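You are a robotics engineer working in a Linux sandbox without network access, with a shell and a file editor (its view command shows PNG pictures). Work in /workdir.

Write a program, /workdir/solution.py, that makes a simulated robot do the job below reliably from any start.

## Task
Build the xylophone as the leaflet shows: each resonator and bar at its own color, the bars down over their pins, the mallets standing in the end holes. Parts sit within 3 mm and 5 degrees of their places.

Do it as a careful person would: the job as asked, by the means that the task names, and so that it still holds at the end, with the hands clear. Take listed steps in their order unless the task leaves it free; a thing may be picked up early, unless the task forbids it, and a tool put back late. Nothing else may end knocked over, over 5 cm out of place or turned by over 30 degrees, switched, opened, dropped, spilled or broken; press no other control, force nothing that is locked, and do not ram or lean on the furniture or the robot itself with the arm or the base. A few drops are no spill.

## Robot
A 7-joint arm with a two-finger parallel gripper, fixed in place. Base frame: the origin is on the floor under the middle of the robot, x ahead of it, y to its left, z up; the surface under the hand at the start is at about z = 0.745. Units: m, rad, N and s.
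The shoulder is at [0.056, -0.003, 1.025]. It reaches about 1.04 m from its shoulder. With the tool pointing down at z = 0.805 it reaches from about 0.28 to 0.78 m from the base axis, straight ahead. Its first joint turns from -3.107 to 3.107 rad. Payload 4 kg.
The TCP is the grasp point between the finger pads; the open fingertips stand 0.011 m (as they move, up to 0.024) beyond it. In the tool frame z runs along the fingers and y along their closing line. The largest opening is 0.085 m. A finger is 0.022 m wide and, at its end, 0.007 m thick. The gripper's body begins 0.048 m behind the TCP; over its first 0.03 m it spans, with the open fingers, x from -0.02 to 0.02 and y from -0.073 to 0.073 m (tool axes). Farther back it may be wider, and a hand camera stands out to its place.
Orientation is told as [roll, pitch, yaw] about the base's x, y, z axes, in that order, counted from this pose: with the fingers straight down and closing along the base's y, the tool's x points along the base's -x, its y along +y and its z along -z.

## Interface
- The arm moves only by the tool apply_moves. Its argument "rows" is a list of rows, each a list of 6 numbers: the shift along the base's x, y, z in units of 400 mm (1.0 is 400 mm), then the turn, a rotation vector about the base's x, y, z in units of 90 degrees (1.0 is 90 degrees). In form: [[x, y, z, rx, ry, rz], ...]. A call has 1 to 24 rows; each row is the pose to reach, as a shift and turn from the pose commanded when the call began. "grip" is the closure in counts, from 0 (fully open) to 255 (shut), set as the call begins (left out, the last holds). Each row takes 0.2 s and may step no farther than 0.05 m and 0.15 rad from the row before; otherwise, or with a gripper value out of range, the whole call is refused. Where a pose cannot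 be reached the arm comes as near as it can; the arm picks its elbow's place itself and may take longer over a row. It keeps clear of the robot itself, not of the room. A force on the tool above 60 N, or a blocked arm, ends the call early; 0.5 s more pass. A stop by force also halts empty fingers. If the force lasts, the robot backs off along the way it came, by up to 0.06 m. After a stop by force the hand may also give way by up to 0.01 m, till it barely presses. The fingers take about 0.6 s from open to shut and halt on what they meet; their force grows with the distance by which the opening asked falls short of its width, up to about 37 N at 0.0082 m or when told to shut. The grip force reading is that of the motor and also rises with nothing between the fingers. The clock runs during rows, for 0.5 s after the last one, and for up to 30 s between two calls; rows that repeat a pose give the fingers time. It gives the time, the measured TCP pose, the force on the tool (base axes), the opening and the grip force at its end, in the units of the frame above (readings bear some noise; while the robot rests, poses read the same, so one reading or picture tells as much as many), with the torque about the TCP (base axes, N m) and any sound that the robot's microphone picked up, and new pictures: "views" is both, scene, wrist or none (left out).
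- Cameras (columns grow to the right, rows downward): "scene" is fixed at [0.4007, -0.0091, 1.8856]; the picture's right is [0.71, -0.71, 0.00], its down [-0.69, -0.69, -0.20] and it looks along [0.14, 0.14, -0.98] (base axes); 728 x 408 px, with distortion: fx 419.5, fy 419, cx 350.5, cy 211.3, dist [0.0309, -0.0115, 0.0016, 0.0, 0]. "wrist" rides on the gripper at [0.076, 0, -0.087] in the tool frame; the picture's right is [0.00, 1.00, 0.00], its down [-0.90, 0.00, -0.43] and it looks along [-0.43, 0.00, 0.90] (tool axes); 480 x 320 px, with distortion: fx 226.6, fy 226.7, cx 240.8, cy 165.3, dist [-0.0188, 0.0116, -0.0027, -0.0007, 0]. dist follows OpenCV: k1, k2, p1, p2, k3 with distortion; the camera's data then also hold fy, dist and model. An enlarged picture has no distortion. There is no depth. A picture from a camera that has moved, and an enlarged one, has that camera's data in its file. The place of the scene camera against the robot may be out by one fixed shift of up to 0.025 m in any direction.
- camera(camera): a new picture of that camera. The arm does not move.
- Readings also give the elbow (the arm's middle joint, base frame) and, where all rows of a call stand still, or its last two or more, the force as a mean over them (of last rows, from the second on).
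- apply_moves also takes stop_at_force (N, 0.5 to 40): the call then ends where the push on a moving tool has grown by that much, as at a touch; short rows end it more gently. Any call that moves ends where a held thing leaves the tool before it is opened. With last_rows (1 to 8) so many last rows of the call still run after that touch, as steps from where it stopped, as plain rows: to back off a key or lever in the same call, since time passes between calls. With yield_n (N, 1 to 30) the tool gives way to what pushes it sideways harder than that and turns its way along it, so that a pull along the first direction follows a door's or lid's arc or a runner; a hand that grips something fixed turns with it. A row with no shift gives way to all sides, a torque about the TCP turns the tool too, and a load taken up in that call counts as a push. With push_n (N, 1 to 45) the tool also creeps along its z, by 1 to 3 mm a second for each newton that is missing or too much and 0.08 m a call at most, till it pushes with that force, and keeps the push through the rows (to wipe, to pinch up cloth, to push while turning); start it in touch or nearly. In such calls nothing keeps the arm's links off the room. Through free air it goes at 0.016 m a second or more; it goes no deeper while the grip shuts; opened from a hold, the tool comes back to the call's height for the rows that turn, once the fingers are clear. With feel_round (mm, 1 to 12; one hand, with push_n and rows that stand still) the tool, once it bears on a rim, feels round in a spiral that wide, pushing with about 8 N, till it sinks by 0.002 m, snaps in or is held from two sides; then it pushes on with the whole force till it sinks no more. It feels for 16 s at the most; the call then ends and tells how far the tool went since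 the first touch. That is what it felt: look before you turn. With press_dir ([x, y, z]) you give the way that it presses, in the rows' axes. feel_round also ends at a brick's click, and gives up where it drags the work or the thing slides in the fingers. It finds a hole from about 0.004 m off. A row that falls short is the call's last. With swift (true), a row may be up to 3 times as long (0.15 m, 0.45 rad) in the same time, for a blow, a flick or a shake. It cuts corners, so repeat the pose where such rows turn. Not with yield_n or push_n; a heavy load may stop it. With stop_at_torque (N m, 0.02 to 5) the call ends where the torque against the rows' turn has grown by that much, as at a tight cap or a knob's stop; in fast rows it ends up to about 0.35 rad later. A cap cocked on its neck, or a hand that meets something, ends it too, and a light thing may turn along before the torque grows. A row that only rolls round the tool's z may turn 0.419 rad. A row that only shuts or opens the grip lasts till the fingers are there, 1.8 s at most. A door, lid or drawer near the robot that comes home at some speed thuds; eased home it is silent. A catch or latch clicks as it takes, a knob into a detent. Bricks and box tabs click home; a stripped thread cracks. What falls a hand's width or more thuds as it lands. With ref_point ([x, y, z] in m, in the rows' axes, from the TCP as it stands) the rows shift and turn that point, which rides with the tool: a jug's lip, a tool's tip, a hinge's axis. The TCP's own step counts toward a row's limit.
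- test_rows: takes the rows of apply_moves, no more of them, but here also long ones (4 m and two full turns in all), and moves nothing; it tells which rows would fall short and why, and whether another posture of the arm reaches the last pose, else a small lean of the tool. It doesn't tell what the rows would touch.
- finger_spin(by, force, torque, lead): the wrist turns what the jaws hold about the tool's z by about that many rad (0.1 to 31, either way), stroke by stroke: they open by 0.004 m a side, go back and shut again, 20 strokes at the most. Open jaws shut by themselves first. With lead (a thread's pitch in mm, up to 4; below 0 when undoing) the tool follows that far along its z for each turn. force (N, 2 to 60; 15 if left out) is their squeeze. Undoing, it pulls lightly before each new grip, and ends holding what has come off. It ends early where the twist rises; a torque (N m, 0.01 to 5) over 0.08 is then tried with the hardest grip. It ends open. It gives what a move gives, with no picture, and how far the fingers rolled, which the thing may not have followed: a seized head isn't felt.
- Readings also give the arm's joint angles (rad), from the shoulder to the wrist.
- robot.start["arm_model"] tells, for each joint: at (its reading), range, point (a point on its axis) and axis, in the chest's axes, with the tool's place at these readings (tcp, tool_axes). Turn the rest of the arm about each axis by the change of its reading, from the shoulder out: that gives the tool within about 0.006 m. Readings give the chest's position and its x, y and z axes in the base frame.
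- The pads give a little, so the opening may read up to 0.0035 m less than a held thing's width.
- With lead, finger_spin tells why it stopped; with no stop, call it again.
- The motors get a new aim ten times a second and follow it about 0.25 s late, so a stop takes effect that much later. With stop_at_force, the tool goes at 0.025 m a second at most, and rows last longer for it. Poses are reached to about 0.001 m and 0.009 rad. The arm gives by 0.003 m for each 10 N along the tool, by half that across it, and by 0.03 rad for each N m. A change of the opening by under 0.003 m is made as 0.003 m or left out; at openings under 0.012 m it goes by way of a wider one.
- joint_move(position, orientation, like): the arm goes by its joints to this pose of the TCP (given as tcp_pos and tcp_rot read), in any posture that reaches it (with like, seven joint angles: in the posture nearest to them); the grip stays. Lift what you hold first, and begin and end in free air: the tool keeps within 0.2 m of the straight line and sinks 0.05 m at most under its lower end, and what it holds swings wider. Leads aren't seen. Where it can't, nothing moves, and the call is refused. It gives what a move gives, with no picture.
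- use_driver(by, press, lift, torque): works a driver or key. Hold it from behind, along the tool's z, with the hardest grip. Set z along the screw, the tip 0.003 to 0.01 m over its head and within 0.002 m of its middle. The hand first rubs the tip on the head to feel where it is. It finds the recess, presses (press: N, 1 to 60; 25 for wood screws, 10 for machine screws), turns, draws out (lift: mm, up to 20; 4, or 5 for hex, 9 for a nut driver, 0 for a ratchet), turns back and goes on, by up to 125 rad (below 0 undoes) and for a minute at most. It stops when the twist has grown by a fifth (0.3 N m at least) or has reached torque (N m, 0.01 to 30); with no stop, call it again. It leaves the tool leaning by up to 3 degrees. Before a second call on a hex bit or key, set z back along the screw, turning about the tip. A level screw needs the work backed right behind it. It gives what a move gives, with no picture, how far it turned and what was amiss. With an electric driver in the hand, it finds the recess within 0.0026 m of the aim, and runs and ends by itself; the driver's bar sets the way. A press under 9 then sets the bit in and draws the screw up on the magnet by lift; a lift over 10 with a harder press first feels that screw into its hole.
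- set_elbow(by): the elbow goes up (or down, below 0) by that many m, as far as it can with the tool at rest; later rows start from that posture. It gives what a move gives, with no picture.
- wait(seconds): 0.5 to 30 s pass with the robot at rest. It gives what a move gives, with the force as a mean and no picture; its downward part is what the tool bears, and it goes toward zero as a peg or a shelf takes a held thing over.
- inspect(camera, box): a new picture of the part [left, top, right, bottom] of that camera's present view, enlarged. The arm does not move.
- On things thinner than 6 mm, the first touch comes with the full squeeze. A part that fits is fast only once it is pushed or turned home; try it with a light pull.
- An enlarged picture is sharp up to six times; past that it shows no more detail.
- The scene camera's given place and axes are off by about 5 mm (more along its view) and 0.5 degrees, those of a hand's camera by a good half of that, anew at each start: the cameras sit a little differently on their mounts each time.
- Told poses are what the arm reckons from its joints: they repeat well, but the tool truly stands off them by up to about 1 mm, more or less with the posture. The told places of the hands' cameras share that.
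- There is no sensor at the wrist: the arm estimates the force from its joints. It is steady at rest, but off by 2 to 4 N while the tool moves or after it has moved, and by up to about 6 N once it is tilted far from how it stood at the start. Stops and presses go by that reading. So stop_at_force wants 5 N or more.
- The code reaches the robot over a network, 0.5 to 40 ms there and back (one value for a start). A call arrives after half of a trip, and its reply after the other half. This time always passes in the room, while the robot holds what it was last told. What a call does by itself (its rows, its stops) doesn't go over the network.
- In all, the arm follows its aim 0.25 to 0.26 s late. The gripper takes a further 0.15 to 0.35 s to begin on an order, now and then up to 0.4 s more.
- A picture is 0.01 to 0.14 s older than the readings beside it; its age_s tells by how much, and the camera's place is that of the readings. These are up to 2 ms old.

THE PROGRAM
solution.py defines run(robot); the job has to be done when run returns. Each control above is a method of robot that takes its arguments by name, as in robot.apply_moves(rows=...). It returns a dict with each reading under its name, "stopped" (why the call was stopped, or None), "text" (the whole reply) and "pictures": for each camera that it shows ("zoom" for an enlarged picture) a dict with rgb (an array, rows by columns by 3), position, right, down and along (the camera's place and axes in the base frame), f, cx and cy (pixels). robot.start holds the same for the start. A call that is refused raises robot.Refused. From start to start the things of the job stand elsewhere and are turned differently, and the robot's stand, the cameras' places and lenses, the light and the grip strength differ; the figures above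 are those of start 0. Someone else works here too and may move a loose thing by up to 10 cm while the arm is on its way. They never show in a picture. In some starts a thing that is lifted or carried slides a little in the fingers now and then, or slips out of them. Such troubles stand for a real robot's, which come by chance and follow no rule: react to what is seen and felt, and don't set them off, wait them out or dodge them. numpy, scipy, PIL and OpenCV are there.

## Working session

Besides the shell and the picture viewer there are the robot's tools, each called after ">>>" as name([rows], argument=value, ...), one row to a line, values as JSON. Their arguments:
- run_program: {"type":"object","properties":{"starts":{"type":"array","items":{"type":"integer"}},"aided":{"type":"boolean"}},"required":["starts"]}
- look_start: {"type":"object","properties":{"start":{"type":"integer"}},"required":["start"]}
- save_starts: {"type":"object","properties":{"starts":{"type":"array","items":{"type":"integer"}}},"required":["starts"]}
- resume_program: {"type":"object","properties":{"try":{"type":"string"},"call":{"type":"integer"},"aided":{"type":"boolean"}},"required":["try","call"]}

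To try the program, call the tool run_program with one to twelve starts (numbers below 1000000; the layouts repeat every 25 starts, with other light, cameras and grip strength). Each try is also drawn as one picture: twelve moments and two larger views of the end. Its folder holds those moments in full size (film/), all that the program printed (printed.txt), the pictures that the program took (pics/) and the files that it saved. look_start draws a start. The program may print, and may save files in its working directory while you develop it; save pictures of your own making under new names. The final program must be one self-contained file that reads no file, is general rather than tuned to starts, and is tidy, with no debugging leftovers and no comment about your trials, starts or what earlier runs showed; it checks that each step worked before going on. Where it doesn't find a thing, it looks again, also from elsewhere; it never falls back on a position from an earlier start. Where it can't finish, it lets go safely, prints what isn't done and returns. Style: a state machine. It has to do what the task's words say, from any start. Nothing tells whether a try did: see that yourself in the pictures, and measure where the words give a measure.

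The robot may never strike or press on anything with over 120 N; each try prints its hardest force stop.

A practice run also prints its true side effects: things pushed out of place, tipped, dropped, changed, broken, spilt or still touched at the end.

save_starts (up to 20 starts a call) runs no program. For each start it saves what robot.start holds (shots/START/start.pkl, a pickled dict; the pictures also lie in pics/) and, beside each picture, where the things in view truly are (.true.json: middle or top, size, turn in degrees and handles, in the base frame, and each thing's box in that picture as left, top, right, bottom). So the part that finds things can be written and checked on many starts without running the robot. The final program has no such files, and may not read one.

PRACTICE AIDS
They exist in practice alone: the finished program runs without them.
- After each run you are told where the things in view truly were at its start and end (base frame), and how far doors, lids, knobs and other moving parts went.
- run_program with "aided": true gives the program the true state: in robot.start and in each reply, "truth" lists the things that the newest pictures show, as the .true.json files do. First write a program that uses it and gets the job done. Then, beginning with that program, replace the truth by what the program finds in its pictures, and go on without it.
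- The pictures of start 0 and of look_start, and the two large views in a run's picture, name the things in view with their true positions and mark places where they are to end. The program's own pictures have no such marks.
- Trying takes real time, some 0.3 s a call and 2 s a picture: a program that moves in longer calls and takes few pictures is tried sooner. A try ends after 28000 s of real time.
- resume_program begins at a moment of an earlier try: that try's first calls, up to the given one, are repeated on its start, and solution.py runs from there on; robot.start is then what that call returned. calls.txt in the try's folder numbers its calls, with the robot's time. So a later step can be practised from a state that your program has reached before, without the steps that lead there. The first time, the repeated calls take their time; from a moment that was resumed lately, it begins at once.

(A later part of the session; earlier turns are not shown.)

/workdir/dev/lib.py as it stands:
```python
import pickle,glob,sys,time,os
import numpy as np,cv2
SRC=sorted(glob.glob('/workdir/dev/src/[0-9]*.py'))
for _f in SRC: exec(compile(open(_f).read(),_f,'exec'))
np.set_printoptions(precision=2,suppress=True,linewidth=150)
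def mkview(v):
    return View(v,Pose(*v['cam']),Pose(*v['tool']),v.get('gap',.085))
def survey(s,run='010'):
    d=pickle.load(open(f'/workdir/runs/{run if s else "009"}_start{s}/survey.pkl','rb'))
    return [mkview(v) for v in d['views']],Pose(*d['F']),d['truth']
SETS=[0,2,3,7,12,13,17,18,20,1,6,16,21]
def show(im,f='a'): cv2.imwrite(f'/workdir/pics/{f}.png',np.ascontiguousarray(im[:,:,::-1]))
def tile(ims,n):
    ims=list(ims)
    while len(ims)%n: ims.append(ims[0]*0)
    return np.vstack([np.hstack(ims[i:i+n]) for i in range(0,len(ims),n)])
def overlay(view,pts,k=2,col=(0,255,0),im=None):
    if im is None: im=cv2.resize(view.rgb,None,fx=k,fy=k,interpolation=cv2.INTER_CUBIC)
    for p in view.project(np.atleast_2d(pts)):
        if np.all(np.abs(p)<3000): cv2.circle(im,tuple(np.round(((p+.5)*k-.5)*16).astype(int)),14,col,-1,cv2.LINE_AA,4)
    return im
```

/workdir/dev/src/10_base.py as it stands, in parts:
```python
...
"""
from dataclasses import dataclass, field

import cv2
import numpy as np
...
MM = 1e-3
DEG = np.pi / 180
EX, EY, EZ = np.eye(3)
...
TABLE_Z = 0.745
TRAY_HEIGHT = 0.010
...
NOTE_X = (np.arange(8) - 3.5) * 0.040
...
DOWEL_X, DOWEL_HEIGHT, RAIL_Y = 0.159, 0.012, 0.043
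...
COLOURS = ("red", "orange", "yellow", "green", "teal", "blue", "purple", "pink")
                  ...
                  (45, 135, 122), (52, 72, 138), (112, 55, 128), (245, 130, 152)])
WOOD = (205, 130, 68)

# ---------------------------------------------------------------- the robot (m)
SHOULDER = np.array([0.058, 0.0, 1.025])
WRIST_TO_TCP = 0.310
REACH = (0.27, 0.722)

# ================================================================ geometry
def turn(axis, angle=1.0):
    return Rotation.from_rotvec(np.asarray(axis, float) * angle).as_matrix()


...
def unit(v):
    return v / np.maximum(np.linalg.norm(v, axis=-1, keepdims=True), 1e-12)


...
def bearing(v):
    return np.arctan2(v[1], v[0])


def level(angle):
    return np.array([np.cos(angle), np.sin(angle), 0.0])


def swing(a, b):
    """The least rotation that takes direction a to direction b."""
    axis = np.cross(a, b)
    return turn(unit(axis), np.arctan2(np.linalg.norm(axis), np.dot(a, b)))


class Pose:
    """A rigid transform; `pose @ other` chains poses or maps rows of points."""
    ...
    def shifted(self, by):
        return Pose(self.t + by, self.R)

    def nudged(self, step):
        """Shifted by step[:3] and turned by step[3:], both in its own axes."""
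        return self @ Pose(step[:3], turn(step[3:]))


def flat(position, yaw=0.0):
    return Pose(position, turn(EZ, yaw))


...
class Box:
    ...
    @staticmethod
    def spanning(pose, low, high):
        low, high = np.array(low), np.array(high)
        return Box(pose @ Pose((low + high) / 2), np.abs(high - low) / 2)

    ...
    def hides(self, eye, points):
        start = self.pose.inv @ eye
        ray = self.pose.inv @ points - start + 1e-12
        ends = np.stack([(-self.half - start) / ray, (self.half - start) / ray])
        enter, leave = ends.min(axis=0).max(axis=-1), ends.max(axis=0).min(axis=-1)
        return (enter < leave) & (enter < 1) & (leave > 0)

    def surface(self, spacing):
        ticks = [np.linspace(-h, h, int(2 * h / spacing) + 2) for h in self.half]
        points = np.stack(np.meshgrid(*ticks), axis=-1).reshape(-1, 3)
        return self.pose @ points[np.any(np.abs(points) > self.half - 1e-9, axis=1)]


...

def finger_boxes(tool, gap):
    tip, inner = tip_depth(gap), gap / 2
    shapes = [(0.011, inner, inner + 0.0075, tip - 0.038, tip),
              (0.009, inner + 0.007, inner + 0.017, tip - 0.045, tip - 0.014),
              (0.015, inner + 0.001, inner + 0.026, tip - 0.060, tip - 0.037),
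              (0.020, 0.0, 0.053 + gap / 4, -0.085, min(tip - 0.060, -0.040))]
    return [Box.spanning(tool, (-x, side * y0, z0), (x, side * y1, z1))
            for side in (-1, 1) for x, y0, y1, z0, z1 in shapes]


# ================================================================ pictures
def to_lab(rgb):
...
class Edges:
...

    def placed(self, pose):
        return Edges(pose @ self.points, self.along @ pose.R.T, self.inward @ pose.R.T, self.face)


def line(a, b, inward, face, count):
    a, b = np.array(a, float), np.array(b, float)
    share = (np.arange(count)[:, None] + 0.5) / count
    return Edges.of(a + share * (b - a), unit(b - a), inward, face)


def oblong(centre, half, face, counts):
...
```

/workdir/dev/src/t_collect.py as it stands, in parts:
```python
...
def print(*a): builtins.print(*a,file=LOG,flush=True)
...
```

View /workdir/runs/005_start5/tray2.png

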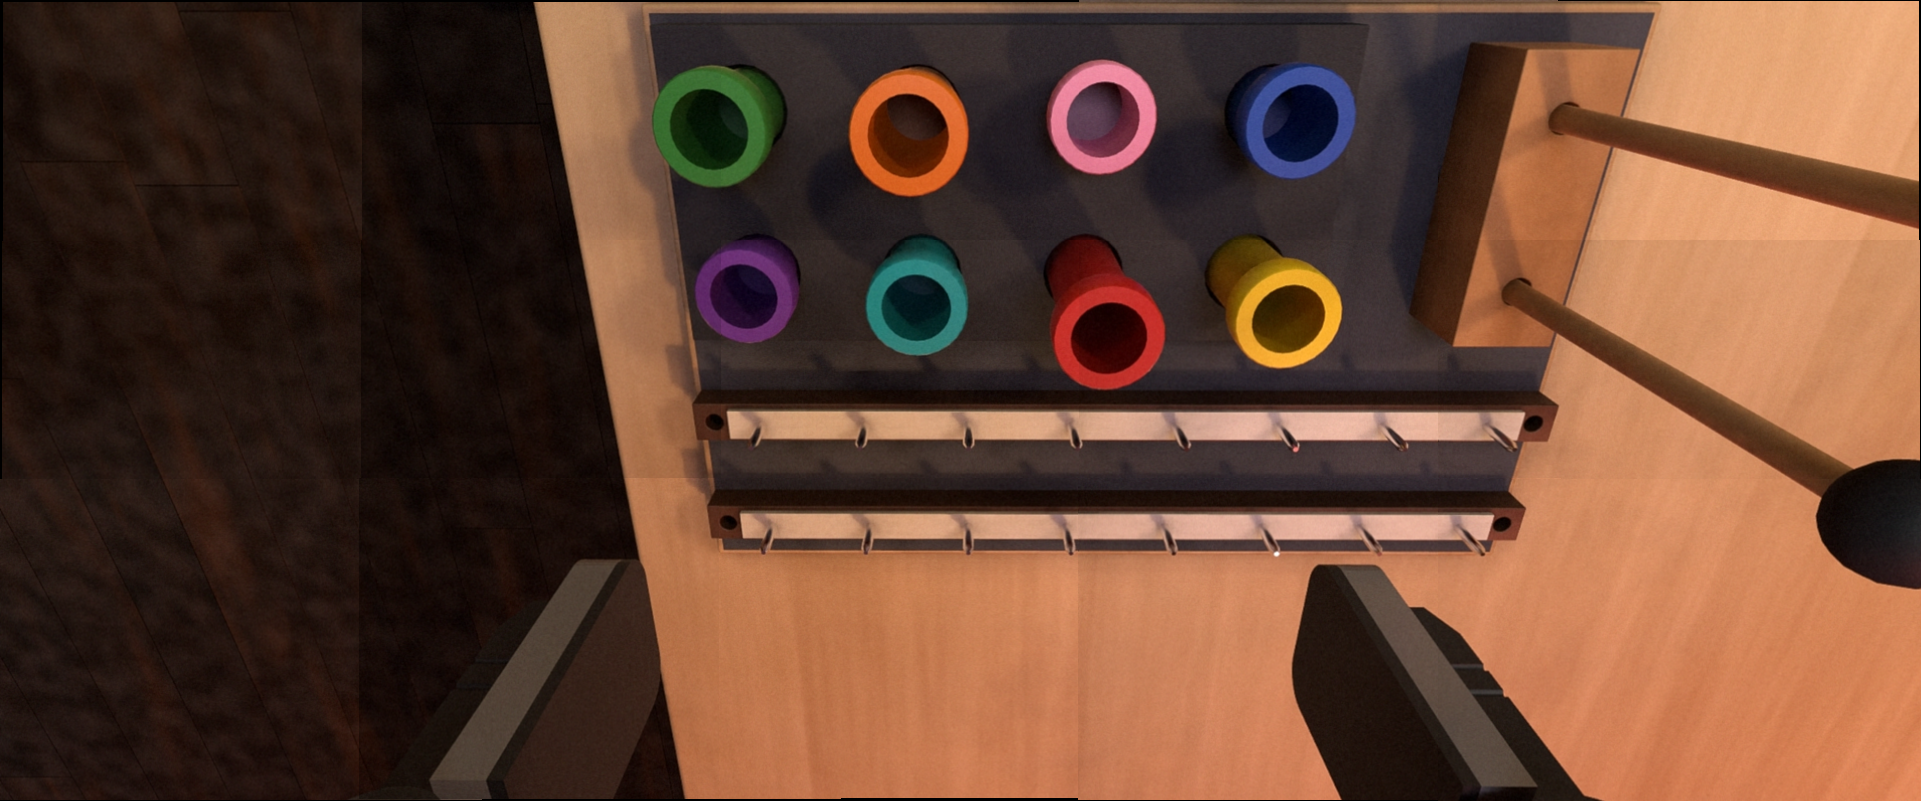

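```bash
cd /workdir/dev; python3 - <<'E'
import re
s=open('src/10_base.py').read()
s=s[:s.index('# ================================================================ pictures')]
s=s.replace('''    def nudged(self, step):
        """Shifted by step[:3] and turned by step[3:], both in its own axes."""
        return self @ Pose(step[:3], turn(step[3:]))
''','''    def nudged(self, step, axes=None):
        """Shifted by step[:3] and turned by step[3:], both in the given axes or its own."""
        axes = self.R if axes is None else axes
        return Pose(self.t + axes @ step[:3], turn(axes @ step[3:]) @ self.R)
''')
s=s.replace('''def turn(axis, angle=1.0):
    return Rotation.from_rotvec(np.asarray(axis, float) * angle).as_matrix()
''','''def turn(axis, angle=1.0):
    return cv2.Rodrigues(np.asarray(axis, float) * angle)[0]
''')
s=s.replace('''    def surface(self, spacing):''','''    def placed(self, pose):
        return Box(pose @ self.pose, self.half)

    def grown(self, by):
        return Box(self.pose, self.half + by)

    def corners(self):
        return self.pose @ (self.half * np.array(list(product((-1, 1), repeat=3))))

    def surface(self, spacing):''')
s=s.replace('''    def spanning(pose, low, high):
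        low, high = np.array(low), np.array(high)
        return Box(pose @ Pose((low + high) / 2), np.abs(high - low) / 2)''','''    def spanning(low, high):
        low, high = np.array(low), np.array(high)
        return Box(Pose((low + high) / 2), np.abs(high - low) / 2)''')
s=s.replace("def finger_boxes(tool, gap):","def finger_boxes(gap):").replace("Box.spanning(tool, (","Box.spanning((")
s=s.replace("from dataclasses import dataclass, field\n","from dataclasses import dataclass\nfrom itertools import product\n")
s=s.replace("def flat(position, yaw=0.0):",'''def ramp(value, start, end):
    return np.clip((value - start) / (end - start), 0, 1)


def flat(position, yaw=0.0):''')
open('src/10_base.py','w').write(s.rstrip()+'\n')
E
cat > src/15_vision.py <<'E'


# ================================================================ pictures
def to_lab(rgb):
    return cv2.cvtColor(np.asarray(rgb, np.float32) / 255, cv2.COLOR_RGB2Lab)


def told_camera(picture):
    axes = np.column_stack([picture[name] for name in ("right", "down", "along")])
    return Pose(picture["position"], Rotation.from_matrix(axes).as_matrix())


class View:
    """A picture without distortion, with the true pose of its camera."""

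    def __init__(self, picture, camera, tool=None, gap=0.0):
        self.rgb = picture["rgb"]
        self.lab = to_lab(self.rgb)
        smooth = cv2.GaussianBlur(self.rgb.astype(np.float32) / 255, (0, 0), 0.7)
        self.hue, self.saturation, self.value = cv2.split(cv2.cvtColor(smooth, cv2.COLOR_RGB2HSV))
        self.f, self.centre = picture["f"], np.array([picture["cx"], picture["cy"]])
        self.camera, self.tool = camera, tool
        self.size = np.array(self.rgb.shape[1::-1])
        self.screens = [box.placed(tool) for box in finger_boxes(gap)] if tool else []
        self.clear = 1 - self.covered_by(self.screens)

    def project(self, points):
        local = self.camera.inv @ points
        return self.f * local[..., :2] / np.maximum(local[..., 2:], 1e-3) + self.centre

    def covered_by(self, boxes):
        mask = np.zeros(self.rgb.shape[:2], np.float32)
        for box in boxes:
            pixels = np.clip(self.project(box.corners()), -9999, 9999).round().astype(np.int32)
            cv2.fillConvexPoly(mask, cv2.convexHull(pixels), 1.0)
        return mask

    def sees(self, points, screens=(), border=3):
        pixels = self.project(points)
        seen = np.all((pixels > border) & (pixels < self.size - 1 - border), axis=-1)
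        for box in [*self.screens, *screens]:
            seen &= ~box.hides(self.camera.t, points)
        return seen

    def read(self, pixels, image, border=cv2.BORDER_CONSTANT):
        """Values of the image at a two-dimensional array of pixel positions."""
        return cv2.remap(image, pixels.astype(np.float32), None, cv2.INTER_LINEAR, borderMode=border)

    def pixel_size(self, point):
        return (self.camera.inv @ point)[2] / self.f

    def hue_near(self, hue, spread):
        return ramp(np.abs((self.hue - hue + 180) % 360 - 180), 1.5 * spread, 0.7 * spread)

    def painted(self, note):
        """How much each pixel looks like the paint of a note."""
        hue, spread, pale, full, dark = PAINT_RANGE[note]
        return (self.hue_near(hue, spread) * ramp(self.saturation, pale, full)
                * ramp(self.value, dark, 1.6 * dark))


def grid_on(pose, half, step):
    """A grid of points on the xy plane of a pose; x runs along the rows."""
    x, y = (np.arange(-round(h / step), round(h / step) + 1) * step for h in half)
    return pose @ np.stack([*np.meshgrid(x, y), np.zeros((len(y), len(x)))], axis=-1)


class Survey:
    """Views of a patch of the table, merged on level planes to search for shapes."""
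    STEP = 2 * MM

    def __init__(self, views, middle, half, known=()):
        self.views, self.middle, self.half = views, middle, half
        self.open = [view.clear for view in views]
        self.pass_over(known)

    def pass_over(self, boxes):
        """Leaves things that are already accounted for out of later searches."""
        self.open = [mask * (1 - view.covered_by(boxes)) for view, mask in zip(self.views, self.open)]

    def plan(self, feature, z):
        """The grid at height z and the mean of feature(view) on it."""
        ground = grid_on(flat([*self.middle.t[:2], z], self.middle.yaw), self.half, self.STEP)
        total = np.zeros((*ground.shape[:2], 2), np.float32)
        for view, mask in zip(self.views, self.open):
            total += view.read(view.project(ground), cv2.merge([feature(view) * mask, mask]))
        return ground, total[..., 0] / np.maximum(total[..., 1], 0.5)

    def search(self, feature, z, pattern, size, yaws=(0.0,), count=2, apart=0.02):
        """The best matches, as (score, pose), of pattern(x, y) with the feature at height z."""
        ground, plan = self.plan(feature, z)
        local = grid_on(Pose(), (size, size), self.STEP)
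        best, best_yaw = np.full(plan.shape, -np.inf), np.zeros(plan.shape)
        for yaw in yaws:
            x, y, _ = np.moveaxis(flat((0, 0, 0), yaw).inv @ local, -1, 0)
            score = cv2.filter2D(plan, -1, pattern(x, y), borderType=cv2.BORDER_CONSTANT)
            best_yaw[score > best] = yaw
            best = np.maximum(best, score)
        matches = []
        for _ in range(count):
            at = np.unravel_index(best.argmax(), best.shape)
            matches.append((float(best[at]), flat(ground[at], self.middle.yaw + best_yaw[at])))
            best[np.linalg.norm(ground - ground[at], axis=-1) < apart] = -np.inf
        return matches


def contrast(inside, *outsides):
    """A pattern that gives the mean over `inside` less the means over the `outsides`."""
    pattern = inside / inside.sum() - sum(part / part.sum() for part in outsides) / len(outsides)
    return pattern.astype(np.float32)


def slab_pattern(long, wide, halo=0.006):
    def pattern(x, y):
        along, across = np.abs(x) - long, np.abs(y) - wide
        return contrast(ramp(np.maximum(along, across), 1 * MM, -1 * MM),
                        (along < 0) & (across > 2 * MM) & (across < halo),
                        (across < 0) & (along > 2 * MM) & (along < halo + 2 * MM))
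    return pattern


def disc_pattern(radius):
    def pattern(x, y):
        out = np.hypot(x, y) - radius
        return contrast(ramp(out, 1 * MM, -1 * MM), (out > 2 * MM) & (out < 7 * MM))
    return pattern


# ================================================================ fitting models to edges
@dataclass
class Edges:
    """Points on the borders of even faces, with the way along and the way into the face."""
    points: np.ndarray
    along: np.ndarray
    inward: np.ndarray
    face: np.ndarray

    @staticmethod
    def of(points, along, inward):
        along, inward = (np.broadcast_to(v, points.shape) for v in (along, inward))
        return Edges(points, along, inward, np.zeros(len(points), int))

    @staticmethod
    def joined(pieces, one_face=False):
        """All the pieces; their faces stay apart unless they are to count as one."""
        pieces = [piece for piece in pieces if len(piece.points)] or [NO_EDGES]
        firsts = np.cumsum([0] + [piece.face.max(initial=0) + 1 for piece in pieces])
        faces = np.concatenate([piece.face + first for piece, first in zip(pieces, firsts)])
        columns = zip(*((piece.points, piece.along, piece.inward) for piece in pieces))
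        return Edges(*map(np.concatenate, columns), faces * (not one_face))

    def __getitem__(self, keep):
        return Edges(self.points[keep], self.along[keep], self.inward[keep], self.face[keep])

    def placed(self, pose):
        return Edges(pose @ self.points, self.along @ pose.R.T, self.inward @ pose.R.T, self.face)


NO_EDGES = Edges.of(np.zeros((0, 3)), EX, EY)


def line(a, b, inward, count):
    a, b = np.array(a, float), np.array(b, float)
    share = (np.arange(count)[:, None] + 0.5) / count
    return Edges.of(a + share * (b - a), unit(b - a), inward)


def oblong(centre, half, counts):
    pieces = []
    for side in (-1, 1):
        for along, across, long, wide, count in ((EX, EY, half[0], half[1], counts[0]),
                                                 (EY, EX, half[1], half[0], counts[1])):
            middle, reach = centre + side * wide * across, (long - 1 * MM) * along
            pieces.append(line(middle - reach, middle + reach, -side * across, count))
    return Edges.joined(pieces, one_face=True)


def circle(centre, radius, count, hole=False, middle=0.0, spread=np.pi):
    angle = middle + ((np.arange(count) + 0.5) / count * 2 - 1) * spread
    out = np.column_stack([np.cos(angle), np.sin(angle), np.zeros(count)])
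    return Edges.of(centre + radius * out, np.cross(EZ, out), out if hole else -out)


def flanks(eye, half, top, bottom, counts):
    """The lower borders of those sides of a block that show broadly from the eye."""
    pieces = []
    for across, along, count in ((1, 0, counts[0]), (0, 1, counts[1])):
        out, reach = np.eye(3)[across] * np.sign(eye[across]), np.eye(3)[along] * half[along]
        middle = out * half[across] + bottom * EZ
        if unit(eye - middle) @ out * (top - bottom) > 2.5 * MM:
            pieces.append(line(middle - reach, middle + reach, EZ, count))
    return Edges.joined(pieces)


def wall(eye, radius, low, high, count, foot=np.zeros(3)):
    """The two outlines of an upright cylinder's wall."""
    sight = eye - foot
    spread = np.arccos(radius / max(np.hypot(*sight[:2]), radius))
    outs = [level(bearing(sight) + side * spread) for side in (-1, 1) if spread > 0.5]
    return Edges.joined([line(foot + radius * out + low * EZ, foot + radius * out + high * EZ, -out, count)
                         for out in outs])


def rim(eye, radius, z, inward, count):
    """The arc where the near side of an upright cylinder's wall ends."""
    spread = np.arccos(radius / max(np.hypot(*eye[:2]), radius))
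    arc = circle(z * EZ, radius, count * (spread > 0.5), middle=bearing(eye), spread=0.8 * spread)
    return Edges.of(arc.points, arc.along, inward * EZ)


def clear_of_disc(edges, eye, radius, z):
    """The edges that a level disc on the z axis does not hide."""
    ray = eye - edges.points
    share = (z - edges.points[:, 2]) / ray[:, 2]
    crossing = edges.points + share[:, None] * ray
    return edges[(share < 0) | (share > 1) | (np.hypot(*crossing[:, :2].T) > radius)]


def find_edges(view, edges, reach):
    """Looks across each edge for where its face's colour ends: places, normals, strengths."""
    at = view.project(edges.points)
    along = unit(view.project(edges.points + 0.1 * MM * edges.along) - at)
    normal = along[:, ::-1] * (1, -1)
    inside = view.project(edges.points + 0.1 * MM * edges.inward) - at
    normal *= np.where((normal * inside).sum(axis=1) > 0, -1, 1)[:, None]
    pad = 6
    offsets = np.arange(-np.ceil(2 * reach) - pad, np.ceil(2 * reach) + pad + 1) / 2
    across = at[:, None] + normal[:, None] * offsets[:, None]
    profile = sum(view.read(across + k * along[:, None], view.lab, cv2.BORDER_REPLICATE)
                  for k in (-1, 0, 1)) / 3
    slope = 2 * np.linalg.norm(gaussian_filter1d(profile, 1.7, axis=1, order=1), axis=2)
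    before = np.roll(profile, 4, axis=1)
    usual = np.zeros((len(at), 3))
    sample = len(offsets) // 2 - int(min(reach, 3)) - 4
    for face in np.unique(edges.face):
        usual[edges.face == face] = np.median(profile[edges.face == face, sample], axis=0)
    odd = np.linalg.norm((before - usual[:, None]) * (0.7, 1, 1), axis=2)
    peak = (slope >= np.roll(slope, 1, axis=1)) & (slope > np.roll(slope, -1, axis=1))
    merit = peak * np.sqrt(slope) / (1 + (odd / 10) ** 2) / (1 + (offsets / reach) ** 2)
    rows, best = np.arange(len(at)), merit[:, pad:-pad].argmax(axis=1) + pad
    left, top, right = (slope[rows, best + k] for k in (-1, 0, 1))
    fine = np.clip((left - right) / (2 * np.minimum(left - 2 * top + right, -1e-6)), -0.5, 0.5)
    strength = ramp(top, 0.8, 2.8) * peak[rows, best] * (odd[rows, best] < 30)
    return at + normal * (offsets[best] + fine / 2)[:, None], normal, strength


@dataclass
class Fit:
    pose: Pose
    support: float = 0.0
    count: int = 0


def fit(views, model, start, sigma, reach, screens=(), axes=None):
    """The pose near `start` at which the model's edges lie on those of the views.

    `model(eye)` gives the edges that show from a point in the model's axes; `sigma` is how far
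    the start may be off, along and about the given axes or its own.
    """
    sigma = np.maximum(np.array(sigma, float), 1e-7)
    step, support, count = np.zeros(6), 0.0, 0
    for search in (reach, reach / 2, reach / 4, 0.0):
        pose, found = start.nudged(step, axes), []
        for view in views:
            if view.sees(pose.t, border=-200):
                edges = model(pose.inv @ view.camera.t)
                edges = edges[view.sees(pose @ edges.points, screens, border=5)]
                if len(edges.points):
                    world = edges.placed(pose)
                    pixels = max(search / view.pixel_size(world.points.mean(axis=0)), 2.0)
                    found.append((view, edges.points, pixels, *find_edges(view, world, pixels)))
        count = sum(len(entry[1]) for entry in found)
        if count < 12:
            return Fit(pose)
        strength = np.concatenate([entry[5] for entry in found])
        window = np.concatenate([np.full(len(entry[1]), entry[2]) for entry in found])

        def misses(trial):
            moved = start.nudged(trial, axes)
            return np.concatenate([((view.project(moved @ points) - at) * normal).sum(axis=1)
                                   for view, points, _, at, normal, _ in found])

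        miss = misses(step)
        slopes = np.column_stack([(misses(step + 1e-5 * e) - miss) / 1e-5 for e in np.eye(6)])
        for share in (0.6, 0.4, 0.25, 0.25):
            weight = strength / (1 + (miss / (share * window)) ** 2) ** 2 / (share * window) ** 2 / 4
            stiffness = slopes.T @ (slopes * weight[:, None]) + np.diag(sigma ** -2)
            step = step - np.linalg.solve(stiffness, slopes.T @ (weight * miss) + step / sigma ** 2)
            miss = misses(step)
        support = float(np.mean(strength * (np.abs(miss) < 1.0)))
    return Fit(start.nudged(step, axes), support, count)


def best_fit(views, model, starts, sigma, reach, screens=(), axes=None, enough=0.9):
    """The best of the fits from several starts."""
    best = Fit(starts[0])
    for start in starts:
        best = max(best, fit(views, model, start, sigma, reach, screens, axes), key=lambda f: f.support)
        if best.support > enough:
            break
    return best


def around(pose, *distances):
    """The pose, and copies shifted to all sides by each distance."""
    return [pose] + [pose.shifted(distance * level(pose.yaw + angle))
                     for distance in distances for angle in np.arange(8) * np.pi / 4]


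def leeway(shift, lift, tilt, spin):
    """A `sigma` for `fit`, from millimetres and degrees."""
    return np.r_[np.array([shift, shift, lift]) * MM, np.array([tilt, tilt, spin]) * DEG]
E
python3 - <<'E'
s=open('/workdir/dev/src/10_base.py').read()
s=s.replace('WOOD = (205, 130, 68)\n','''WOOD = (205, 130, 68)
# hue and its spread (degrees), saturation from pale to full, least brightness
PAINT_RANGE = ((2, 7, 0.40, 0.65, 0.12), (19, 8, 0.62, 0.85, 0.20), (41, 9, 0.45, 0.70, 0.20),
               (105, 35, 0.18, 0.33, 0.08), (182, 22, 0.20, 0.35, 0.08), (227, 16, 0.22, 0.38, 0.08),
               (283, 28, 0.22, 0.38, 0.08), (340, 15, 0.15, 0.30, 0.35))
''')
open('/workdir/dev/src/10_base.py','w').write(s)
E
cat > src/40_parts.py <<'E'


# ================================================================ the parts
GROUNDS = (TABLE_Z + TRAY_HEIGHT, TABLE_Z)


class Part:
    """A piece of the kit: its shape, how it is found, how it is gripped and where it belongs."""
    name = ""
    boxes = ()

    def __init__(self):
        self.pose = None

    def solids(self, pose=None):
        return [box.placed(pose or self.pose) for box in self.boxes]


class Resonator(Part):
    """Its origin is the middle of the open end; z points out of it."""
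    HEIGHTS = (0.080, 0.071, 0.063, 0.059, 0.053, 0.047, 0.041, 0.039)
    COLLAR, COLLAR_HEIGHT, BODY, BORE = 0.016, 0.010, 0.0125, 0.0103

    def __init__(self, note):
        super().__init__()
        self.note, self.name, self.height = note, f"{COLOURS[note]} resonator", self.HEIGHTS[note]
        self.boxes = [Box.spanning((-r, -r, -depth), (r, r, 0))
                      for r, depth in ((0.92 * self.COLLAR, self.COLLAR_HEIGHT), (0.92 * self.BODY, self.height))]

    def edges(self, eye):
        neck, foot = -self.COLLAR_HEIGHT, -self.height
        body = [wall(eye, self.BODY, foot, neck - 2 * MM, 8)]
        collar = [wall(eye, self.COLLAR, neck, 0, 3)]
        steep = unit(eye)[2]
        if steep > 0.25:
            collar.append(Edges.joined([circle(0 * EZ, self.COLLAR, 28),
                                        circle(0 * EZ, self.BORE, 20, hole=True)], one_face=True))
        else:
            collar.append(rim(eye, self.COLLAR, 0, -1, 10))
        if steep < -0.25:
            body.append(circle(foot * EZ, self.BODY, 28))
            collar = [clear_of_disc(piece, eye, self.BODY + 2 * MM, foot) for piece in collar]
        else:
            body.append(rim(eye, self.BODY, foot, 1, 10))
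            body = [clear_of_disc(piece, eye, self.COLLAR + 1 * MM, neck) for piece in body]
        return Edges.joined(collar + body)

    def guesses(self, survey):
        def feature(view):
            return view.painted(self.note)

        for ground in GROUNDS:
            for score, pose in survey.search(feature, ground + self.height, disc_pattern(0.015), 0.024):
                yield score, pose
                yield score, pose @ Pose(-self.height * EZ, turn(EX, np.pi))
        for score, pose in survey.search(feature, TABLE_Z + 0.018, slab_pattern(self.height / 2, 0.0135),
                                         0.056, np.arange(0, 180, 10) * DEG):
            for side in (-1, 1):
                yield score, pose @ Pose(side * self.height / 2 * EX, turn(EY, side * np.pi / 2))

    def leeway(self, pose):
        return leeway(5, 2, 2, 0) if abs(pose.R[2, 2]) > 0.7 else np.r_[[5 * MM] * 3, 6 * DEG, 6 * DEG, 0]


class Bar(Part):
    """Its origin is its middle; x points to the top of its letter and z out of that face."""
    LENGTHS = (0.180, 0.170, 0.160, 0.156, 0.147, 0.139, 0.131, 0.128)
    WIDTH, THICKNESS, HOLE = 0.026, 0.013, 0.003

    def __init__(self, note):
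        super().__init__()
        self.note, self.name = note, f"{COLOURS[note]} bar"
        self.half = np.array([self.LENGTHS[note], self.WIDTH, self.THICKNESS]) / 2
        self.boxes = [Box(Pose(), self.half)]
        top = self.half[2] * EZ
        self.face = Edges.joined([oblong(top, self.half, (20, 7)),
                                  *(circle(top + side * RAIL_Y * EX, self.HOLE, 10, hole=True)
                                    for side in (-1, 1))], one_face=True)

    def edges(self, eye):
        return Edges.joined([self.face, flanks(eye, self.half, self.half[2], -self.half[2], (14, 5))])

    def guesses(self, survey):
        for score, pose in survey.search(lambda view: view.painted(self.note), GROUNDS[0] + 0.011,
                                         slab_pattern(*self.half[:2]), self.half[0] + 0.014,
                                         np.arange(0, 180, 3) * DEG, apart=0.05):
            for roll in (0, -18, 18):
                yield score, pose @ Pose(-self.half[2] * EZ, turn(EX, roll * DEG))

    def leeway(self, pose):
        return np.r_[5 * MM, 5 * MM, 5 * MM, 10 * DEG, 3 * DEG, 3 * DEG]


class Rail(Part):
    """Its origin is the middle of the felt; x runs along it and z along the pins."""
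    HALF, FELT_HALF = (0.1665, 0.0075), (0.154, 0.006)
    HEIGHT, FELT, PIN, PIN_HEIGHT, HOLE = 0.013, 0.002, 0.00175, 0.020, 0.0035
    name = "pin rail"

    def __init__(self):
        super().__init__()
        long, wide = self.HALF
        self.boxes = [Box.spanning((-long, -wide, -self.HEIGHT), (long, wide, 0))]
        self.boxes += [Box.spanning((x - self.PIN, -self.PIN, 0), (x + self.PIN, self.PIN, self.PIN_HEIGHT))
                       for x in NOTE_X]
        self.felt = oblong(0 * EZ, self.FELT_HALF, (32, 5))
        self.holes = [circle(side * DOWEL_X * EX - self.FELT * EZ, self.HOLE, 8, hole=True) for side in (-1, 1)]

    def edges(self, eye):
        pins = [wall(eye, self.PIN, 3 * MM, self.PIN_HEIGHT - 3 * MM, 3, x * EX) for x in NOTE_X]
        return Edges.joined([self.felt, *self.holes, *pins,
                             flanks(eye, self.HALF, -self.FELT, -self.HEIGHT, (20, 3))])

    def guesses(self, survey):
        def whiteness(view):
            white = np.log(view.value * (1 - view.saturation) + 0.05)
            return np.clip(white - cv2.blur(white, (15, 15)), -0.3, 0.3) / 0.6

        for score, pose in survey.search(whiteness, GROUNDS[0] + 0.011, slab_pattern(*self.FELT_HALF),
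                                         0.17, np.arange(0, 180, 1.5) * DEG, count=4):
            for roll in (0, -18, 18):
                yield score, pose @ Pose(R=turn(EX, roll * DEG))

    def leeway(self, pose):
        return np.r_[6 * MM, 5 * MM, 5 * MM, 10 * DEG, 2 * DEG, 2 * DEG]


class Mallet(Part):
    """Its origin is the middle of its head; z points away from the shaft."""
    HEAD, SHAFT, LENGTH = 0.013, 0.0037, 0.179
    name = "mallet"

    def __init__(self):
        super().__init__()
        self.boxes = [Box(Pose(), np.full(3, 0.85 * self.HEAD)),
                      Box.spanning((-self.SHAFT, -self.SHAFT, -self.LENGTH), (self.SHAFT, self.SHAFT, 0))]

    def edges(self, eye):
        facing = Pose(R=swing(EZ, unit(eye)))
        share = self.HEAD / np.linalg.norm(eye)
        head = circle(self.HEAD * share * EZ, self.HEAD * np.sqrt(1 - share ** 2), 32).placed(facing)
        shaft = wall(eye, self.SHAFT, -0.78 * self.LENGTH, -self.HEAD, 14)
        aside = np.linalg.norm(np.cross(unit(eye - shaft.points), shaft.points), axis=1)
        return Edges.joined([head, shaft[aside > self.HEAD + 2 * MM]])

    def guesses(self, survey):
        def darkness(view):
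            return ramp(np.log(view.value + 0.02), np.log(0.5), np.log(0.12))

        yield from survey.search(darkness, GROUNDS[0] + self.LENGTH, disc_pattern(self.HEAD), 0.022, count=5)

    def leeway(self, pose):
        return leeway(5, 4, 3, 0)
E
cat > t1.py <<'E'
from lib import *
kind=sys.argv[1]; sets=[int(a) for a in sys.argv[2:]] or SETS[:9]
for s in sets:
    V,F,T=survey(s)
    fb=Box.spanning((-.195,-.066,-.085),(.195,.066,0)).placed(F)
    S=Survey(V,F@Pose((0,-.03,0)),(.6,.34),[fb])
    parts={'b':[Bar(n) for n in range(8)],'t':[Resonator(n) for n in range(8)],'r':[Rail()],'m':[Mallet()]}[kind]
    t0=time.time()
    for p in parts:
        R=[(sc,fit(V,p.edges,g,p.leeway(g),4*MM)) for sc,g in p.guesses(S) if sc>.1]
        R.sort(key=lambda r:-r[1].support*r[0]**.5)
        t=[t for t in T if t['name']==p.name]
        keep=[]
        for sc,f in R:
            if all(np.linalg.norm(f.pose.t-k[1].pose.t)>.01 for k in keep): keep.append((sc,f))
        sc,f=keep[0]
        c=f.pose@(-p.height/2*EZ) if kind=='t' else f.pose.t
        e=(c-t[0]['centre'])*1e3 if t else c*1e3
        if kind in 'rm':
            print(s,' | '.join('%.2f %.2f %d %s t%.0f'%(a,b.support,b.count,(b.pose.t*1e3).round(),b.pose.tilt/DEG) for a,b in keep[:3]))
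        elif f.support<.8 or np.abs(e).max()>2.5 or f.pose.tilt>.1 or (len(keep)>1 and keep[1][1].support>f.support-.25):
            print(s,p.name[:6],'%.2f %.2f %d'%(sc,f.support,f.count),e.round(1),'tilt %.0f/%s'%(f.pose.tilt/DEG,t[0]['tilt'] if t else '?'),'|',' '.join('%.2f %.2f'%(a,b.support) for a,b in keep[1:2]))
    if s==sets[0]: print('time',time.time()-t0)
E
python3 t1.py b; python3 t1.py r; python3 t1.py m
```

```text
0 red ba 0.72 0.79 260 [537.2 397.5 761.6] tilt 7/? | 0.39 0.44
0 orange 0.61 0.88 216 [662.5 388.2 762.5] tilt 4/? | 0.35 0.45
0 yellow 0.85 0.93 193 [410.6 390.6 763.1] tilt 5/? | 0.38 0.45
0 green  0.85 0.93 198 [619.9 396.7 761.6] tilt 6/? | 0.36 0.47
0 teal b 0.83 0.90 248 [494.2 390.  762.4] tilt 4/? | 0.32 0.39
0 blue b 0.80 0.94 223 [732.3 446.9 758.9] tilt 21/? | 0.31 0.20
0 purple 0.80 0.93 230 [578.3 389.2 761.9] tilt 1/? | 0.31 0.14
0 pink b 0.68 0.94 236 [452.  398.4 761.6] tilt 3/? | 0.32 0.45
time 6.996501207351685
2 red ba 0.72 0.80 263 [538.1 346.9 761.5] tilt 4/? | 0.40 0.44
2 orange 0.48 0.78 213 [663.6 332.1 761.2] tilt 2/? | 0.39 0.09
2 yellow 0.81 0.79 178 [412.9 345.4 762.2] tilt 3/? | 0.37 0.40
2 green  0.87 0.85 196 [621.9 342.3 760.6] tilt 5/? | 0.37 0.41
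2 teal b 0.82 0.89 248 [495.9 341.2 761. ] tilt 2/? | 0.32 0.12
2 blue b 0.78 0.90 269 [737.4 247.7 753.7] tilt 25/? | 0.30 0.09
2 purple 0.77 0.88 246 [580.  336.7 760.7] tilt 0/? | 0.28 0.15
2 pink b 0.53 0.92 236 [454.6 351.4 761.3] tilt 4/? | 0.25 0.37
3 red ba 0.61 0.95 254 [489.3 331.2 761.5] tilt 5/? | 0.42 0.54
3 orange 0.44 0.87 198 [615.5 325.8 761.9] tilt 3/? | 0.31 0.41
3 yellow 0.85 0.93 254 [339.  246.8 759.5] tilt 13/? | 0.39 0.18
3 green  0.83 0.89 263 [573.9 333.1 760.7] tilt 2/? | 0.38 0.45
3 teal b 0.78 0.98 260 [447.7 322.4 761.5] tilt 3/? | 0.32 0.12
3 blue b 0.88 0.92 241 [678.1 267.  760.8] tilt 1/? | 0.33 0.18
3 purple 0.74 0.90 248 [531.9 324.  761.4] tilt 0/? | 0.32 0.12
3 pink b 0.86 0.97 173 [405.6 329.6 761.4] tilt 2/? | 0.36 0.38
7 red ba 0.71 0.89 254 [528.8 343.7 760.9] tilt 4/? | 0.42 0.52
7 orange 0.56 0.95 220 [654.2 327.6 761.6] tilt 4/? | 0.34 0.48
7 yellow 0.85 0.98 197 [402.1 343.4 761.8] tilt 3/? | 0.39 0.45
7 green  0.89 0.91 211 [612.6 338.3 761.2] tilt 3/? | 0.38 0.50
7 teal b 0.81 0.96 236 [485.7 338.2 761.1] tilt 3/? | 0.34 0.42
7 blue b 0.85 0.98 223 [696.5 332.9 761.5] tilt 4/? | 0.32 0.13
7 purple 0.84 0.97 222 [569.9 333.  761.3] tilt 0/? | 0.32 0.15
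7 pink b 0.75 0.98 236 [444.2 348.9 760.8] tilt 3/? | 0.35 0.44
12 red ba 0.70 0.91 250 [ 555.7 -124.3  761.6] tilt 0/? | 0.35 0.44
12 orange 0.69 0.89 194 [ 640.7 -217.1  761.9] tilt 1/? | 0.38 0.45
12 yellow 0.85 0.94 187 [459.4 -43.  763.1] tilt 4/? | 0.39 0.38
12 green  0.84 0.92 255 [ 616.3 -182.3  760.7] tilt 1/? | 0.36 0.34
12 teal b 0.77 0.98 251 [ 519.8 -100.7  760.9] tilt 3/? | 0.32 0.12
12 blue b 0.82 0.93 206 [ 677.1 -240.8  761.2] tilt 4/? | 0.34 0.28
12 purple 0.83 0.92 236 [ 580.5 -159.1  761. ] tilt 1/? | 0.32 0.26
12 pink b 0.52 0.97 161 [495.  -65.8 761. ] tilt 1/? | 0.24 0.39
13 red ba 0.72 0.90 226 [487.3 309.4 761.9] tilt 5/? | 0.37 0.56
13 orange 0.57 0.80 274 [612.9 298.1 762.3] tilt 2/? | 0.34 0.31
13 yellow 0.81 0.91 235 [330.2 325.  758. ] tilt 25/? | 0.36 0.48
13 green  0.80 0.91 244 [571.4 307.3 761.5] tilt 2/? | 0.34 0.38
13 teal b 0.81 0.95 187 [445.1 302.5 763. ] tilt 5/? | 0.33 0.14
13 blue b 0.88 0.86 211 [655.1 305.1 761.3] tilt 1/? | 0.32 0.10
13 purple 0.73 0.92 252 [529.2 300.4 761.5] tilt 1/? | 0.32 0.13
13 pink b 0.84 0.96 204 [403.3 311.5 762.2] tilt 4/? | 0.34 0.44
17 red ba 0.74 0.98 253 [478.4 292.5 760.8] tilt 2/? | 0.35 0.57
17 orange 0.56 0.94 235 [604.2 279.7 761.2] tilt 1/? | 0.38 0.17
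17 yellow 0.89 0.96 251 [323.4 234.6 758. ] tilt 20/? | 0.37 0.50
17 green  0.90 0.91 262 [563.1 289.4 759.7] tilt 3/? | 0.36 0.37
17 teal b 0.78 0.97 198 [436.  286.2 760.4] tilt 4/? | 0.33 0.14
17 blue b 0.88 0.84 208 [646.6 286.1 760.7] tilt 1/? | 0.33 0.13
17 purple 0.77 0.95 242 [520.3 283.  760.6] tilt 0/? | 0.31 0.18
17 pink b 0.67 0.98 174 [393.9 295.9 760.1] tilt 6/? | 0.31 0.34
18 red ba 0.73 0.87 251 [485.  238.5 760.8] tilt 4/? | 0.44 0.51
18 orange 0.42 0.94 212 [612.  230.4 759.9] tilt 2/? | 0.27 0.48
18 yellow 0.78 0.91 193 [355.7 148.7 761.6] tilt 10/? | 0.35 0.45
18 green  0.89 0.89 209 [569.8 238.6 759.6] tilt 1/? | 0.38 0.45
18 teal b 0.84 0.90 241 [443.5 230.3 761.3] tilt 0/? | 0.33 0.41
18 blue b 0.72 0.96 212 [654.1 238.3 760.3] tilt 1/? | 0.33 0.44
18 purple 0.83 0.92 239 [527.5 230.4 760.6] tilt 1/? | 0.31 0.12
18 pink b 0.70 0.93 236 [401.3 238.6 761.2] tilt 2/? | 0.32 0.45
20 red ba 0.73 0.94 252 [489.5 286.5 761.8] tilt 2/? | 0.39 0.54
20 orange 0.68 0.93 197 [615.2 279.  762.6] tilt 3/? | 0.39 0.44
20 yellow 0.90 0.97 211 [354.1 218.2 763.1] tilt 4/? | 0.40 0.48
20 green  0.89 0.93 244 [573.5 286.9 761.3] tilt 0/? | 0.36 0.47
20 teal b 0.81 0.99 253 [447.4 278.4 761.3] tilt 3/? | 0.32 0.10
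20 blue b 0.86 0.94 241 [676.3 204.3 760.7] tilt 2/? | 0.32 0.21
20 purple 0.81 0.89 266 [531.8 278.8 761.5] tilt 1/? | 0.31 0.24
20 pink b 0.64 0.99 177 [405.3 286.2 761.2] tilt 2/? | 0.29 0.37
0 0.78 0.94 333 [ 630. -315.  769.] t1 | 0.79 0.89 334 [ 554. -370.  770.] t5 | 0.53 0.51 336 [ 511. -370.  769.] t4
time 1.9321579933166504
2 0.74 0.89 334 [ 522. -438.  767.] t6 | 0.77 0.84 334 [ 541. -392.  770.] t2 | 0.54 0.52 336 [ 505. -390.  768.] t2
3 0.77 0.96 334 [ 505. -419.  770.] t4 | 0.75 0.96 334 [ 505. -373.  770.] t3 | 0.51 0.49 334 [ 457. -373.  769.] t5
7 0.80 0.96 329 [ 556. -373.  769.] t2 | 0.68 0.86 363 [ 650. -446.  769.] t9 | 0.54 0.60 333 [ 512. -373.  768.] t1
12 0.74 0.95 329 [  27. -696.  769.] t4 | 0.74 0.95 328 [  59. -663.  769.] t3 | 0.53 0.49 334 [  20. -625.  767.] t6
13 0.66 0.87 279 [ 495. -474.  770.] t4 | 0.76 0.74 294 [ 499. -428.  770.] t1 | 0.50 0.58 342 [ 455. -470.  770.] t4
17 0.81 0.97 332 [ 507. -431.  769.] t1 | 0.66 0.81 307 [ 569. -510.  766.] t1 | 0.52 0.56 348 [ 489. -432.  768.] t3
18 0.82 0.83 334 [ 505. -476.  769.] t0 | 0.76 0.83 330 [ 538. -540.  767.] t9 | 0.58 0.64 332 [ 462. -476.  768.] t0
20 0.75 0.98 336 [ 554. -492.  769.] t4 | 0.78 0.94 334 [ 505. -424.  769.] t0 | 0.52 0.54 336 [ 487. -424.  769.] t4Traceback (most recent call last):
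  File "/workdir/dev/t1.py", line 10, in <module>
    R=[(sc,fit(V,p.edges,g,p.leeway(g),4*MM)) for sc,g in p.guesses(S) if sc>.1]
                                                          ~~~~~~~~~^^^
  File "/workdir/dev/src/40_parts.py", line 150, in guesses
    yield from survey.search(darkness, GROUNDS[0] + self.LENGTH, disc_pattern(self.HEAD), 0.022, count=5)
               ~~~~~~~~~~~~~^^^^^^^^^^^^^^^^^^^^^^^^^^^^^^^^^^^^^^^^^^^^^^^^^^^^^^^^^^^^^^^^^^^^^^^^^^^^^
  File "/workdir/dev/src/15_vision.py", line 91, in search
    ground, plan = self.plan(feature, z)
                   ~~~~~~~~~^^^^^^^^^^^^
  File "/workdir/dev/src/15_vision.py", line 86, in plan
    total += view.read(view.project(ground), cv2.merge([feature(view) * mask, mask]))
                                             ~~~~~~~~~^^^^^^^^^^^^^^^^^^^^^^^^^^^^^^
cv2.error: OpenCV(4.12.0) /io/opencv/modules/core/src/merge.dispatch.cpp:130: error: (-215:Assertion failed) mv[i].size == mv[0].size && mv[i].depth() == depth in function 'merge'
```

```bash
cd /workdir/dev; sed -i 's/cv2.merge(\[feature(view) \* mask, mask\])/np.float32(np.dstack([feature(view) * mask, mask]))/' src/15_vision.py
sed -i "s/print(s,' | '.join('%.2f %.2f %d %s t%.0f'%(a,b.support,b.count,(b.pose.t\*1e3).round(),b.pose.tilt\/DEG) for a,b in keep\[:3\]))/print(s,' | '.join('%.2f %.2f z%.0f t%.0f'%(a,b.support,b.pose.t[2]*1e3,b.pose.tilt\/DEG) for a,b in keep[:3]))/; s/f.support<.8 or np.abs(e).max()>2.5 or f.pose.tilt>.1 or/f.support<.62 or (t and np.abs(e).max()>2.5) or (f.pose.tilt>.12) or/; s/keep\[1\]\[1\].support>f.support-.25/keep[1][1].support*keep[1][0]**.5>.8*f.support*sc**.5/" t1.py; python3 t1.py m; python3 t1.py t
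```

```text
0 0.55 0.64 z932 t1 | 0.45 0.41 z934 t0 | 0.50 0.11 z934 t0
time 0.2501647472381592
2 0.44 0.12 z934 t1 | 0.45 0.08 z934 t0 | 0.45 0.03 z934 t0
3 0.45 0.10 z934 t1 | 0.49 0.03 z934 t1 | 0.46 0.02 z934 t1
7 0.57 0.51 z933 t1 | 0.52 0.47 z934 t0 | 0.45 0.16 z935 t0
12 0.63 0.65 z932 t2 | 0.57 0.56 z931 t1 | 0.54 0.14 z935 t0
13 0.49 0.30 z934 t0 | 0.49 0.11 z935 t0 | 0.49 0.08 z934 t0
17 0.51 0.75 z935 t1 | 0.50 0.61 z931 t1 | 0.49 0.03 z934 t0
18 0.41 0.70 z931 t1 | 0.48 0.60 z933 t1 | 0.44 0.08 z934 t1
20 0.55 0.74 z934 t2 | 0.48 0.60 z932 t1 | 0.43 0.07 z934 t1
0 orange 0.61 0.45 157 [185.2 641.6 -24.2] tilt 96/0 | 0.61 0.39
0 yellow 0.67 0.49 105 [-184.8  702.4  -24.9] tilt 92/0 | 0.67 0.44
0 pink r 0.43 0.76 225 [-1.   0.4  0.6] tilt 1/0 | 0.63 0.53
time 7.055489778518677
2 orange 0.56 0.43 140 [187.3 636.8 -24.4] tilt 92/0 | 0.48 0.35
2 yellow 0.65 0.46 100 [-179.7  706.8  -27.3] tilt 89/0 | 0.62 0.45
2 pink r 0.51 0.53 126 [-84.4 564.3  -9.5] tilt 92/0 | 0.51 0.52
3 red re 0.43 0.82 200 [0.6 0.1 1.7] tilt 1/0 | 0.75 0.58
3 yellow 0.66 0.49 125 [-238.2  611.2  -24. ] tilt 90/0 | 0.66 0.44
3 pink r 0.69 0.48 127 [-80.3 542.6  -8.8] tilt 91/0 | 0.69 0.44
7 orange 0.60 0.41 142 [185.9 581.5 -16.2] tilt 93/0 | 0.60 0.41
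7 yellow 0.66 0.56 107 [-239.   605.8  -25.5] tilt 90/0 | 0.63 0.51
7 purple 0.51 0.79 169 [ 0.4  0.2 -0.4] tilt 1/0 | 0.71 0.56
7 pink r 0.44 0.83 246 [0.7 0.3 0.7] tilt 0/0 | 0.68 0.54
12 red re 0.37 0.76 198 [0.8 0.6 0.9] tilt 1/0 | 0.66 0.53
12 orange 0.64 0.57 188 [1.9 0.8 3.4] tilt 89/86 | 0.61 0.39
12 yellow 0.66 0.57 84 [362.5 640.1 -24.3] tilt 91/0 | 0.65 0.49
12 purple 0.43 0.81 118 [0.  0.3 0.1] tilt 1/0 | 0.59 0.60
12 pink r 0.32 0.73 198 [0.3 0.1 1.4] tilt 1/0 | 0.46 0.53
13 orange 0.59 0.44 149 [181.2 652.5 -26.9] tilt 90/0 | 0.59 0.38
17 red re 0.39 0.85 202 [-1.3 -0.4  0.7] tilt 0/0 | 0.60 0.62
17 orange 0.51 0.44 157 [174.5 590.4 -16. ] tilt 95/0 | 0.51 0.36
17 yellow 0.65 0.45 144 [-258.8  552.7  -25.5] tilt 90/0 | 0.67 0.36
17 pink r 0.39 0.81 200 [-1.4 -0.4  1.1] tilt 1/0 | 0.63 0.57
18 orange 0.48 0.43 135 [184.2 634.8 -26. ] tilt 94/0 | 0.48 0.34
18 yellow 0.63 0.41 102 [-187.7  611.5  -24. ] tilt 90/0 | 0.63 0.41
18 green  0.79 0.58 179 [1.5 1.2 4.1] tilt 89/85 | 0.79 0.44
20 red re 0.38 0.81 200 [-0.  -0.5  1.1] tilt 0/0 | 0.69 0.51
20 yellow 0.65 0.47 138 [-195.7  629.4  -26.4] tilt 89/0 | 0.64 0.47
20 pink r 0.55 0.76 204 [ 0.1  0.1 -0.9] tilt 179/180 | 0.58 0.48
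```

```bash
cd /workdir/dev; cat > t2.py <<'E'
from lib import *
rows=[]
for s in [0,2,3,17]:
    V,F,T=survey(s)
    S=Survey(V,F@Pose((.28,-.08,0)),(.14,.2),[])
    r=[]
    g=[S.plan(lambda v:v.rgb[...,k].astype(np.float32),.82)[1] for k in range(3)]
    r.append(np.dstack(g).astype(np.uint8))
    for n in (0,1,2,7):
        g,p=S.plan(lambda v:v.painted(n),.755+Resonator.HEIGHTS[n]); r.append(np.dstack([(p*255).astype(np.uint8)]*3))
    g=[S.plan(lambda v:v.rgb[...,k].astype(np.float32),.934)[1] for k in range(3)]
    r.append(np.dstack(g).astype(np.uint8))
    rows.append(np.hstack(r)[::-1])
show(cv2.resize(np.vstack(rows),None,fx=1.4,fy=1.4))
E
python3 t2.py
```

```text
(no output)
```

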